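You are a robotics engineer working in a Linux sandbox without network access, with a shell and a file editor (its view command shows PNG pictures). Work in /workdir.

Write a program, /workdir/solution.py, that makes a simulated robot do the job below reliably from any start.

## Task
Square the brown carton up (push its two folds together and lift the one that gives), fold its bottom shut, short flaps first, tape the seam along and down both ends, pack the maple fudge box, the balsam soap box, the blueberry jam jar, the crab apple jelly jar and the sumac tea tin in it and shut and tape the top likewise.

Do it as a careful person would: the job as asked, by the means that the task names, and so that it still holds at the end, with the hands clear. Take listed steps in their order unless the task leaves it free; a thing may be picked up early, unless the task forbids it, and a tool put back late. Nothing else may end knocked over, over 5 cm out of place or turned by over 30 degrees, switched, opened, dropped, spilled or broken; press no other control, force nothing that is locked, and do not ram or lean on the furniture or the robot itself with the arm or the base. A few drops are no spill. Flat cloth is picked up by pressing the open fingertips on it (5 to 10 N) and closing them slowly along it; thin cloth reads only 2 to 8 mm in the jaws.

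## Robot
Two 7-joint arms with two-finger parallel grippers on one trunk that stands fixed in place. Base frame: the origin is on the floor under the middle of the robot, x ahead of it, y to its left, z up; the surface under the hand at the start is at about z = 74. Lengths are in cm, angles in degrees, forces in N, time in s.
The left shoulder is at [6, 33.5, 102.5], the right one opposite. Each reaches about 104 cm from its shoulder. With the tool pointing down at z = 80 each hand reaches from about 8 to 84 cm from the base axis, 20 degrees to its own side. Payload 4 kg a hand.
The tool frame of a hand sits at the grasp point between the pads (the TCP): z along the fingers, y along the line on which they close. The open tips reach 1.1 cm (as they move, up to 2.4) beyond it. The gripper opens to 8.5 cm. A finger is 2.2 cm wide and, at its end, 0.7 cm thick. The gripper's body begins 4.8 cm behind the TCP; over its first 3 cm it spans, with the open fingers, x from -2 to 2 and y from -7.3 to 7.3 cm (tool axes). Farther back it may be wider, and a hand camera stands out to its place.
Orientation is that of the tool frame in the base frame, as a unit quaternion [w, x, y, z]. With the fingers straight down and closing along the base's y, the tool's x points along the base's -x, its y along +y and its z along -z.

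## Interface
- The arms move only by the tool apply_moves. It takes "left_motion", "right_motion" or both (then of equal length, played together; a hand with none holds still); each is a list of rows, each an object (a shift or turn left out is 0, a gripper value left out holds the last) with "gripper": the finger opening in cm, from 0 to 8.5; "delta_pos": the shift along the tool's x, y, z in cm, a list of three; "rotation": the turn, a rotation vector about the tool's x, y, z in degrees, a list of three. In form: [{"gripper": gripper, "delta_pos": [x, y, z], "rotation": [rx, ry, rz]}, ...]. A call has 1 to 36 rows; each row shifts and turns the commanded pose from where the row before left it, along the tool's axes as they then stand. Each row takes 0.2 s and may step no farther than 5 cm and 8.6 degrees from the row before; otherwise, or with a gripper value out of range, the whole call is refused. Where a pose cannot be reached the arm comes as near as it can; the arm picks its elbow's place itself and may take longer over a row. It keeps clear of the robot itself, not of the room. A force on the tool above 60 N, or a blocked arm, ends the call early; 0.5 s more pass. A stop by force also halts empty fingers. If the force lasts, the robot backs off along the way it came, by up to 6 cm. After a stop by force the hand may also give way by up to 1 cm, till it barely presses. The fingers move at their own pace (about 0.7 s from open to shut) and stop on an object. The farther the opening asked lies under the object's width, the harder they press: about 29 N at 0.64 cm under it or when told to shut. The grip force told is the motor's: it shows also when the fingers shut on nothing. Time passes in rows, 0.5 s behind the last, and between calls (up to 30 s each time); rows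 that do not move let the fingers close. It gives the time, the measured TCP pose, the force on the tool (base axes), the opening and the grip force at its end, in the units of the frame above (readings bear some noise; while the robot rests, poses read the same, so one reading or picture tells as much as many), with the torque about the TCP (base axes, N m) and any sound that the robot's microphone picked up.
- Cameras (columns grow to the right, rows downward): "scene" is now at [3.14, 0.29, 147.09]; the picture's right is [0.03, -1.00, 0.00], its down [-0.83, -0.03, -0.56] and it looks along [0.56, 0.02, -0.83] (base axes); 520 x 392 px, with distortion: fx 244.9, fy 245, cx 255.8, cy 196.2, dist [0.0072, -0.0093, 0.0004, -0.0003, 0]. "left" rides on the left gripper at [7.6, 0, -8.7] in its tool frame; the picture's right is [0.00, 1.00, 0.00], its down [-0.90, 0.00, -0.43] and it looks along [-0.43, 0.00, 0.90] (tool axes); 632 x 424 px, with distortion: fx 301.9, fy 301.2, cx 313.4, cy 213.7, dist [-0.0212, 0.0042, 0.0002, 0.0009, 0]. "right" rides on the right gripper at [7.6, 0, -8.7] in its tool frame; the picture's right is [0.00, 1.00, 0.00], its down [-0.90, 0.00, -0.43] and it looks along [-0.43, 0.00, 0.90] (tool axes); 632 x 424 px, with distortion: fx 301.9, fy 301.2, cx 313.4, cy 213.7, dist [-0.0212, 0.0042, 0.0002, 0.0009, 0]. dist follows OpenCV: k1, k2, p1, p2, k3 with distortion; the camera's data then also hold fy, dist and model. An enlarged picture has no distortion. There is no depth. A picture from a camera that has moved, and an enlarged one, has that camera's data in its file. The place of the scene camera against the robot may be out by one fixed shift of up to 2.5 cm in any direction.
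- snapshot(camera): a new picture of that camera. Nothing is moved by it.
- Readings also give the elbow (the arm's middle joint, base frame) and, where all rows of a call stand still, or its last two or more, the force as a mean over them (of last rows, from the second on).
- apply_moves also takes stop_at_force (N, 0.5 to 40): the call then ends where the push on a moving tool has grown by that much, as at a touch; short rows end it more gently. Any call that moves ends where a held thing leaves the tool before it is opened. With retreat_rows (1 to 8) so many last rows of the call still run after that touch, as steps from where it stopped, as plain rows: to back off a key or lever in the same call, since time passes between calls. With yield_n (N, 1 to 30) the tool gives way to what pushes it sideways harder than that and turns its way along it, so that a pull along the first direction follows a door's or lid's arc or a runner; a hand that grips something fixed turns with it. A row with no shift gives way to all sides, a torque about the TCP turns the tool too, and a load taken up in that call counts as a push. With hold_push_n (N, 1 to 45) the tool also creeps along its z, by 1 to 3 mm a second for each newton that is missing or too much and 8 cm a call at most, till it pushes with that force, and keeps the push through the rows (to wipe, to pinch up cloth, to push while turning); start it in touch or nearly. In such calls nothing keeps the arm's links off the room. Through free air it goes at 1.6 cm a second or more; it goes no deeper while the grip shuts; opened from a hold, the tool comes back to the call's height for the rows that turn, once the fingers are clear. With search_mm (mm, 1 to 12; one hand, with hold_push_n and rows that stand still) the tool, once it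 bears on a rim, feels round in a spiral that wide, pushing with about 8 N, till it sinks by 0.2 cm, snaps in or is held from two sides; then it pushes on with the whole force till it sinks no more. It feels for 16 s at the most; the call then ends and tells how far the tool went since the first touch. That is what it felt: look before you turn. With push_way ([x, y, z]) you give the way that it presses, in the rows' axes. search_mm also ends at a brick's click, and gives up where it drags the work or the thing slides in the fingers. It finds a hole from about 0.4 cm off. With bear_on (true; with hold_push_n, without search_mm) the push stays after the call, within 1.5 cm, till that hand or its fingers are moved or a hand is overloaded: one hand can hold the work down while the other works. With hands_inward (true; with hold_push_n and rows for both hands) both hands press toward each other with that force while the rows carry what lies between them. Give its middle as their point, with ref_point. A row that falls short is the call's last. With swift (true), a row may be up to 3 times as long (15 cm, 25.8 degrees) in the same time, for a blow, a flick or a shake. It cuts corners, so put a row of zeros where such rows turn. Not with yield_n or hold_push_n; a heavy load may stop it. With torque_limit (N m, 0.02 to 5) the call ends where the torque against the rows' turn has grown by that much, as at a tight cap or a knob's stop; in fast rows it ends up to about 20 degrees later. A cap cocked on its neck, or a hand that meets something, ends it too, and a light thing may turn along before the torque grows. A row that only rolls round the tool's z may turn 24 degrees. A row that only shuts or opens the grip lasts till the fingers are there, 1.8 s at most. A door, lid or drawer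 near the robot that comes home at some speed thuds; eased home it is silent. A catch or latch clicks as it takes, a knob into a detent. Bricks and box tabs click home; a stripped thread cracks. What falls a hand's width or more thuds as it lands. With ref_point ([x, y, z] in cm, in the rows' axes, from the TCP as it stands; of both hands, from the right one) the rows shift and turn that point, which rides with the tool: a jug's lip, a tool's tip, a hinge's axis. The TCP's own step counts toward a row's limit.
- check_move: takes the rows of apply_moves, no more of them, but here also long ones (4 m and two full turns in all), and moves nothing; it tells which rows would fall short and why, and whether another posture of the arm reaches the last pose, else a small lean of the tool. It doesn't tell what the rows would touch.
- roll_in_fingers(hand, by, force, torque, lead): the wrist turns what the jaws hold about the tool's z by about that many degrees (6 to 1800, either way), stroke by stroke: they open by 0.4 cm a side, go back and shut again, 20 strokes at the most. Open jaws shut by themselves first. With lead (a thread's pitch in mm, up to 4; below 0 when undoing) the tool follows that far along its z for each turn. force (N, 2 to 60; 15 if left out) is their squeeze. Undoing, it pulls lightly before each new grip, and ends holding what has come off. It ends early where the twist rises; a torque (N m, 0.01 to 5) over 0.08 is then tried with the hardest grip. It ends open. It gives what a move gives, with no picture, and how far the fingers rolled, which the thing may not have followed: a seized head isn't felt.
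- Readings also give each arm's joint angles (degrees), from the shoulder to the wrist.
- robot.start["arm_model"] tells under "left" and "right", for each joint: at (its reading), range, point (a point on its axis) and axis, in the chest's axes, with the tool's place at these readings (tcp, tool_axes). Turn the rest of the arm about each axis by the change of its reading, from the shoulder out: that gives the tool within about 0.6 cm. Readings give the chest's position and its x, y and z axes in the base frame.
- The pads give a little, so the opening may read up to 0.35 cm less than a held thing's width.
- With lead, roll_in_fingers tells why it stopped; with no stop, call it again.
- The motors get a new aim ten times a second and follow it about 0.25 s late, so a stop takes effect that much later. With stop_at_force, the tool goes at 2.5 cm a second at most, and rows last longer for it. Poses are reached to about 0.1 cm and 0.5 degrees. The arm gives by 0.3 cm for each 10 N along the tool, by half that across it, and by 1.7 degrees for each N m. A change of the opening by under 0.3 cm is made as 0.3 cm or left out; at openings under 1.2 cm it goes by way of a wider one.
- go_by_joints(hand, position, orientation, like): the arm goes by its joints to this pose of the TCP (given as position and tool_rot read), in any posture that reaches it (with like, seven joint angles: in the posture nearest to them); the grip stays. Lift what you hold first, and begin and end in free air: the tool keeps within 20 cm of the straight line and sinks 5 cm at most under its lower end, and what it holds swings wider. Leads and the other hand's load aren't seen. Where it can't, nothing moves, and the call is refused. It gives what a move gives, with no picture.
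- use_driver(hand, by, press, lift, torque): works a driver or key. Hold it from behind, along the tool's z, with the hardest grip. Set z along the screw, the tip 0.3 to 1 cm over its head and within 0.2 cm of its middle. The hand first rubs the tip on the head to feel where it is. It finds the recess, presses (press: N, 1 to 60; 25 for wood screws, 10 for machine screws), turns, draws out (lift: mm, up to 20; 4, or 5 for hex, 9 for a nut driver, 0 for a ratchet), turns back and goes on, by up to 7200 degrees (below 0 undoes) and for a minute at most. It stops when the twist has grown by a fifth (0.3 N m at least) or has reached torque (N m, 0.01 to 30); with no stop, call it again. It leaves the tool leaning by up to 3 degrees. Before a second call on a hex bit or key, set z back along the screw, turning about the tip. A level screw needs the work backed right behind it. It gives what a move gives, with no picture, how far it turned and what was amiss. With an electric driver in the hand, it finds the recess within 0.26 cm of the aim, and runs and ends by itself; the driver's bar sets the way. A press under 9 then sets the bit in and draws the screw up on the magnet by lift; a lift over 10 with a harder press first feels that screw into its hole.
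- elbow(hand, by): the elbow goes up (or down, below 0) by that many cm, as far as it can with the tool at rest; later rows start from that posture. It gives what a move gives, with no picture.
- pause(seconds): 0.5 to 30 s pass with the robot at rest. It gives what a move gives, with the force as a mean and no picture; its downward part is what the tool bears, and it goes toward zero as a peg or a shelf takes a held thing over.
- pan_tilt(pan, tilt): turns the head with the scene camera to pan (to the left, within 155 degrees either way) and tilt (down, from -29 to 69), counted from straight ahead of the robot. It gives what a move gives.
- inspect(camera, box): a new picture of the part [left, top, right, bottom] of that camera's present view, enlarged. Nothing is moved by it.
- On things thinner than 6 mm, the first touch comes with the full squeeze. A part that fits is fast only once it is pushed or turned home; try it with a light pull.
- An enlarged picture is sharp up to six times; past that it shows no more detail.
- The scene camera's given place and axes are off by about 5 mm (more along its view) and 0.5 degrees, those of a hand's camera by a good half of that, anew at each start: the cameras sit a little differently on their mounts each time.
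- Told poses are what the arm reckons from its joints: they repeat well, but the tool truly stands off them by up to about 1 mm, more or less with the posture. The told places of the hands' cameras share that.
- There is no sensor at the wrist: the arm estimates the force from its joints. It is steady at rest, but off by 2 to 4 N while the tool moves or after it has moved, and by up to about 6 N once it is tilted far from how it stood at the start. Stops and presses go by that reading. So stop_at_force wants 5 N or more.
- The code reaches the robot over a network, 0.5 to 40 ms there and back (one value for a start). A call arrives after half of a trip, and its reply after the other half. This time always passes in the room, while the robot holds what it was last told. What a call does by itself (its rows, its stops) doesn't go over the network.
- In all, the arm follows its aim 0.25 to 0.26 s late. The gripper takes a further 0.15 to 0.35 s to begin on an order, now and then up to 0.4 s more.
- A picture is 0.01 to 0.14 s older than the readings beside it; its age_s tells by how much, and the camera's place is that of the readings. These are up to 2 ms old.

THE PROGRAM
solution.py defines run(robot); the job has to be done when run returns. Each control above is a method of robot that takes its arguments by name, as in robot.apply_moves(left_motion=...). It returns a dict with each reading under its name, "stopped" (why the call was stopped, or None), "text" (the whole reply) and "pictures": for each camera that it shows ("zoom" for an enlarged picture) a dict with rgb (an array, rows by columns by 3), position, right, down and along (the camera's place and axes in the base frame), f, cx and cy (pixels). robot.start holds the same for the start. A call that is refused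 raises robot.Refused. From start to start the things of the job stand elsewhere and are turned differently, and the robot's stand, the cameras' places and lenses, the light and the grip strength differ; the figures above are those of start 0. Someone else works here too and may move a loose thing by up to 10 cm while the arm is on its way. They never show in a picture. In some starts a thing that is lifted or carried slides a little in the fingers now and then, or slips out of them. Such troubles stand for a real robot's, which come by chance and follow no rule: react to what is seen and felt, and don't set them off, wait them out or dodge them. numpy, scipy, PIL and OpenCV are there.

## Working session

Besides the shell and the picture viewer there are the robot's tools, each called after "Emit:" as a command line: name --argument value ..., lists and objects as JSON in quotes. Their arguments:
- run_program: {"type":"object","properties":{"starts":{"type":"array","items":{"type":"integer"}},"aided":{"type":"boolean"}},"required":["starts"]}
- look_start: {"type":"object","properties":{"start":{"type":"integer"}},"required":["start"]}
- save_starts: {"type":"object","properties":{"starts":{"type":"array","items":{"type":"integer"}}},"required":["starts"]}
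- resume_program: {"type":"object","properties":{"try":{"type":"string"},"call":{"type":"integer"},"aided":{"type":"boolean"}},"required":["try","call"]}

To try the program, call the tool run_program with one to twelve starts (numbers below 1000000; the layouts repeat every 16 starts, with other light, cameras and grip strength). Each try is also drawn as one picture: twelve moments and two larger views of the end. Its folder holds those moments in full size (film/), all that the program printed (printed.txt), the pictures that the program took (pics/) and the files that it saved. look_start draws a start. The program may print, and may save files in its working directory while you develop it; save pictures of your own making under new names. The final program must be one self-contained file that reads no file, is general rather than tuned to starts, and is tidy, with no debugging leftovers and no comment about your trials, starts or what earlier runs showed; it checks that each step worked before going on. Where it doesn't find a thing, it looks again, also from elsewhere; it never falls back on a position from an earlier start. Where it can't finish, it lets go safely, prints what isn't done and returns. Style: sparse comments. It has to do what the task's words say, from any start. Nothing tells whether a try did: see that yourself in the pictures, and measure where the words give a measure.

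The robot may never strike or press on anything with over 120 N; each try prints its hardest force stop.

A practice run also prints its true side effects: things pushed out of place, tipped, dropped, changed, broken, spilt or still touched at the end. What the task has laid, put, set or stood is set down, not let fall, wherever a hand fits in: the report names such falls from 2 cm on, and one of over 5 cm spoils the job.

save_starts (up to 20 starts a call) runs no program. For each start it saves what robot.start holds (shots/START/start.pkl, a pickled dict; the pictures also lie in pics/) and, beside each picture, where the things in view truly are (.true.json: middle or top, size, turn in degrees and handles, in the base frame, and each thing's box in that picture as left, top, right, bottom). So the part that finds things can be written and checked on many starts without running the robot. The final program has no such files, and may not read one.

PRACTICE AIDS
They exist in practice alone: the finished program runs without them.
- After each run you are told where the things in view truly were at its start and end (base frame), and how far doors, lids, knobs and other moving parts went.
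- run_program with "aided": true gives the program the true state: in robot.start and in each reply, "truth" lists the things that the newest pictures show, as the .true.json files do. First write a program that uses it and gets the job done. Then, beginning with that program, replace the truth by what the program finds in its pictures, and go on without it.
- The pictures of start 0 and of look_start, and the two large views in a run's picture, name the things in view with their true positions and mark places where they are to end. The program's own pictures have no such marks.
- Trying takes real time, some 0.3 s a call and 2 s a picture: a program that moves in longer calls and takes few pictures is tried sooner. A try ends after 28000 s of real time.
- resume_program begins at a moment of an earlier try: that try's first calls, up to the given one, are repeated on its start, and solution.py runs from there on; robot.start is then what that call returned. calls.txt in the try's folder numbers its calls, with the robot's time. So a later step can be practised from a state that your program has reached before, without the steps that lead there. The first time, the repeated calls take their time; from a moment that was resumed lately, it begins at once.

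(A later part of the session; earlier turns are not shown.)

View /workdir/v/p149.png

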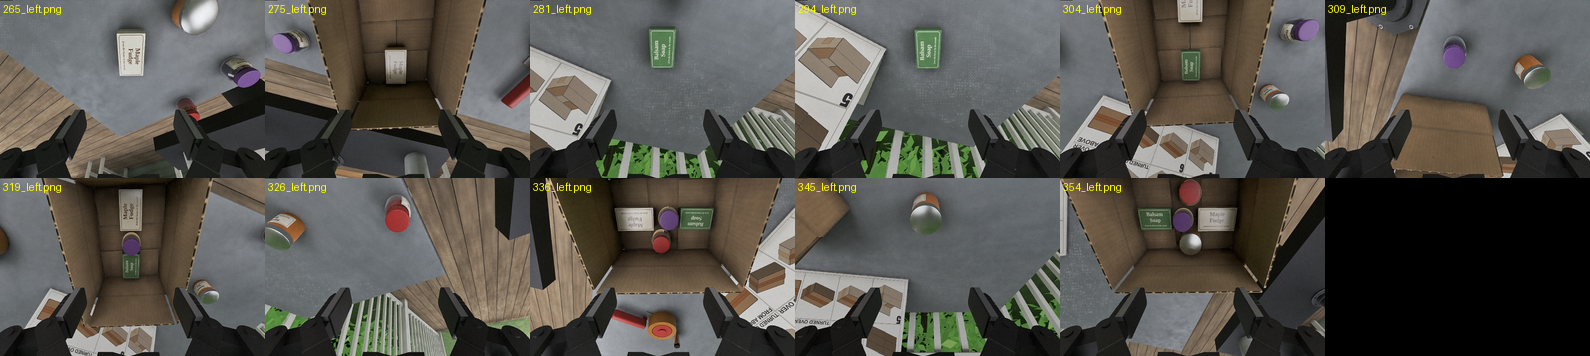

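View /workdir/v/p169.png

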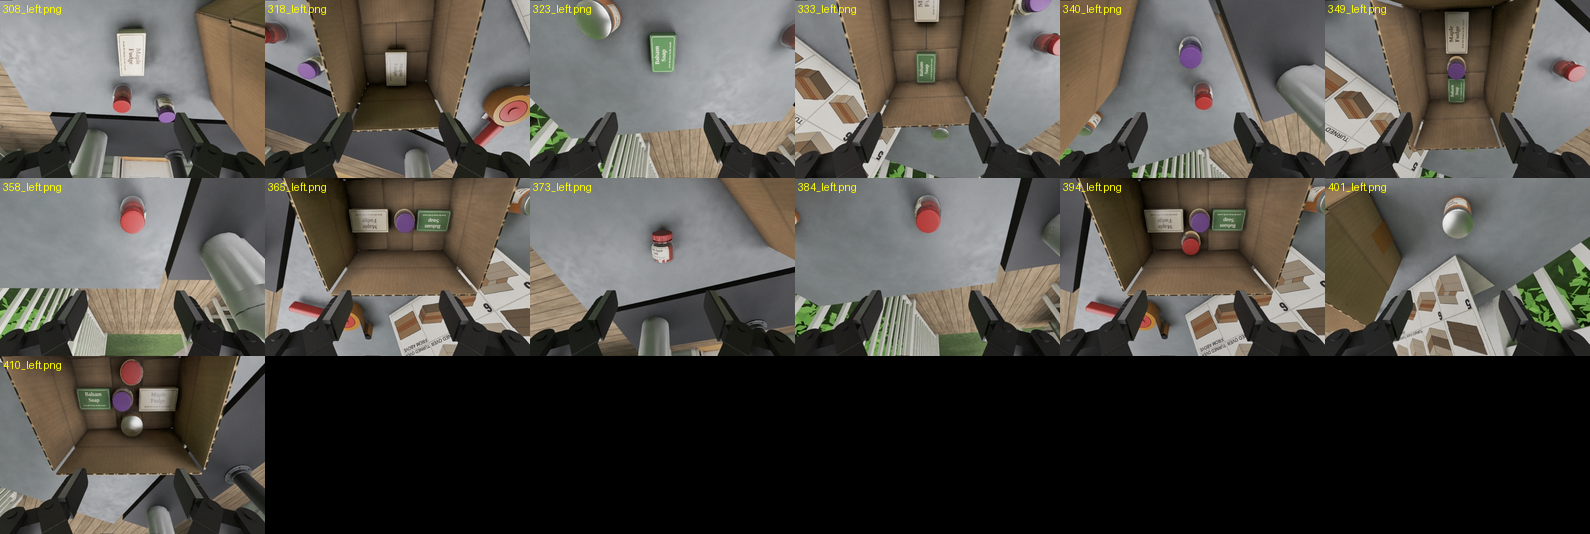

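```bash
cd /workdir && cmp solution.py final_100.py && python3 -c "import solution; print(callable(solution.run))"
```

```text
True
```

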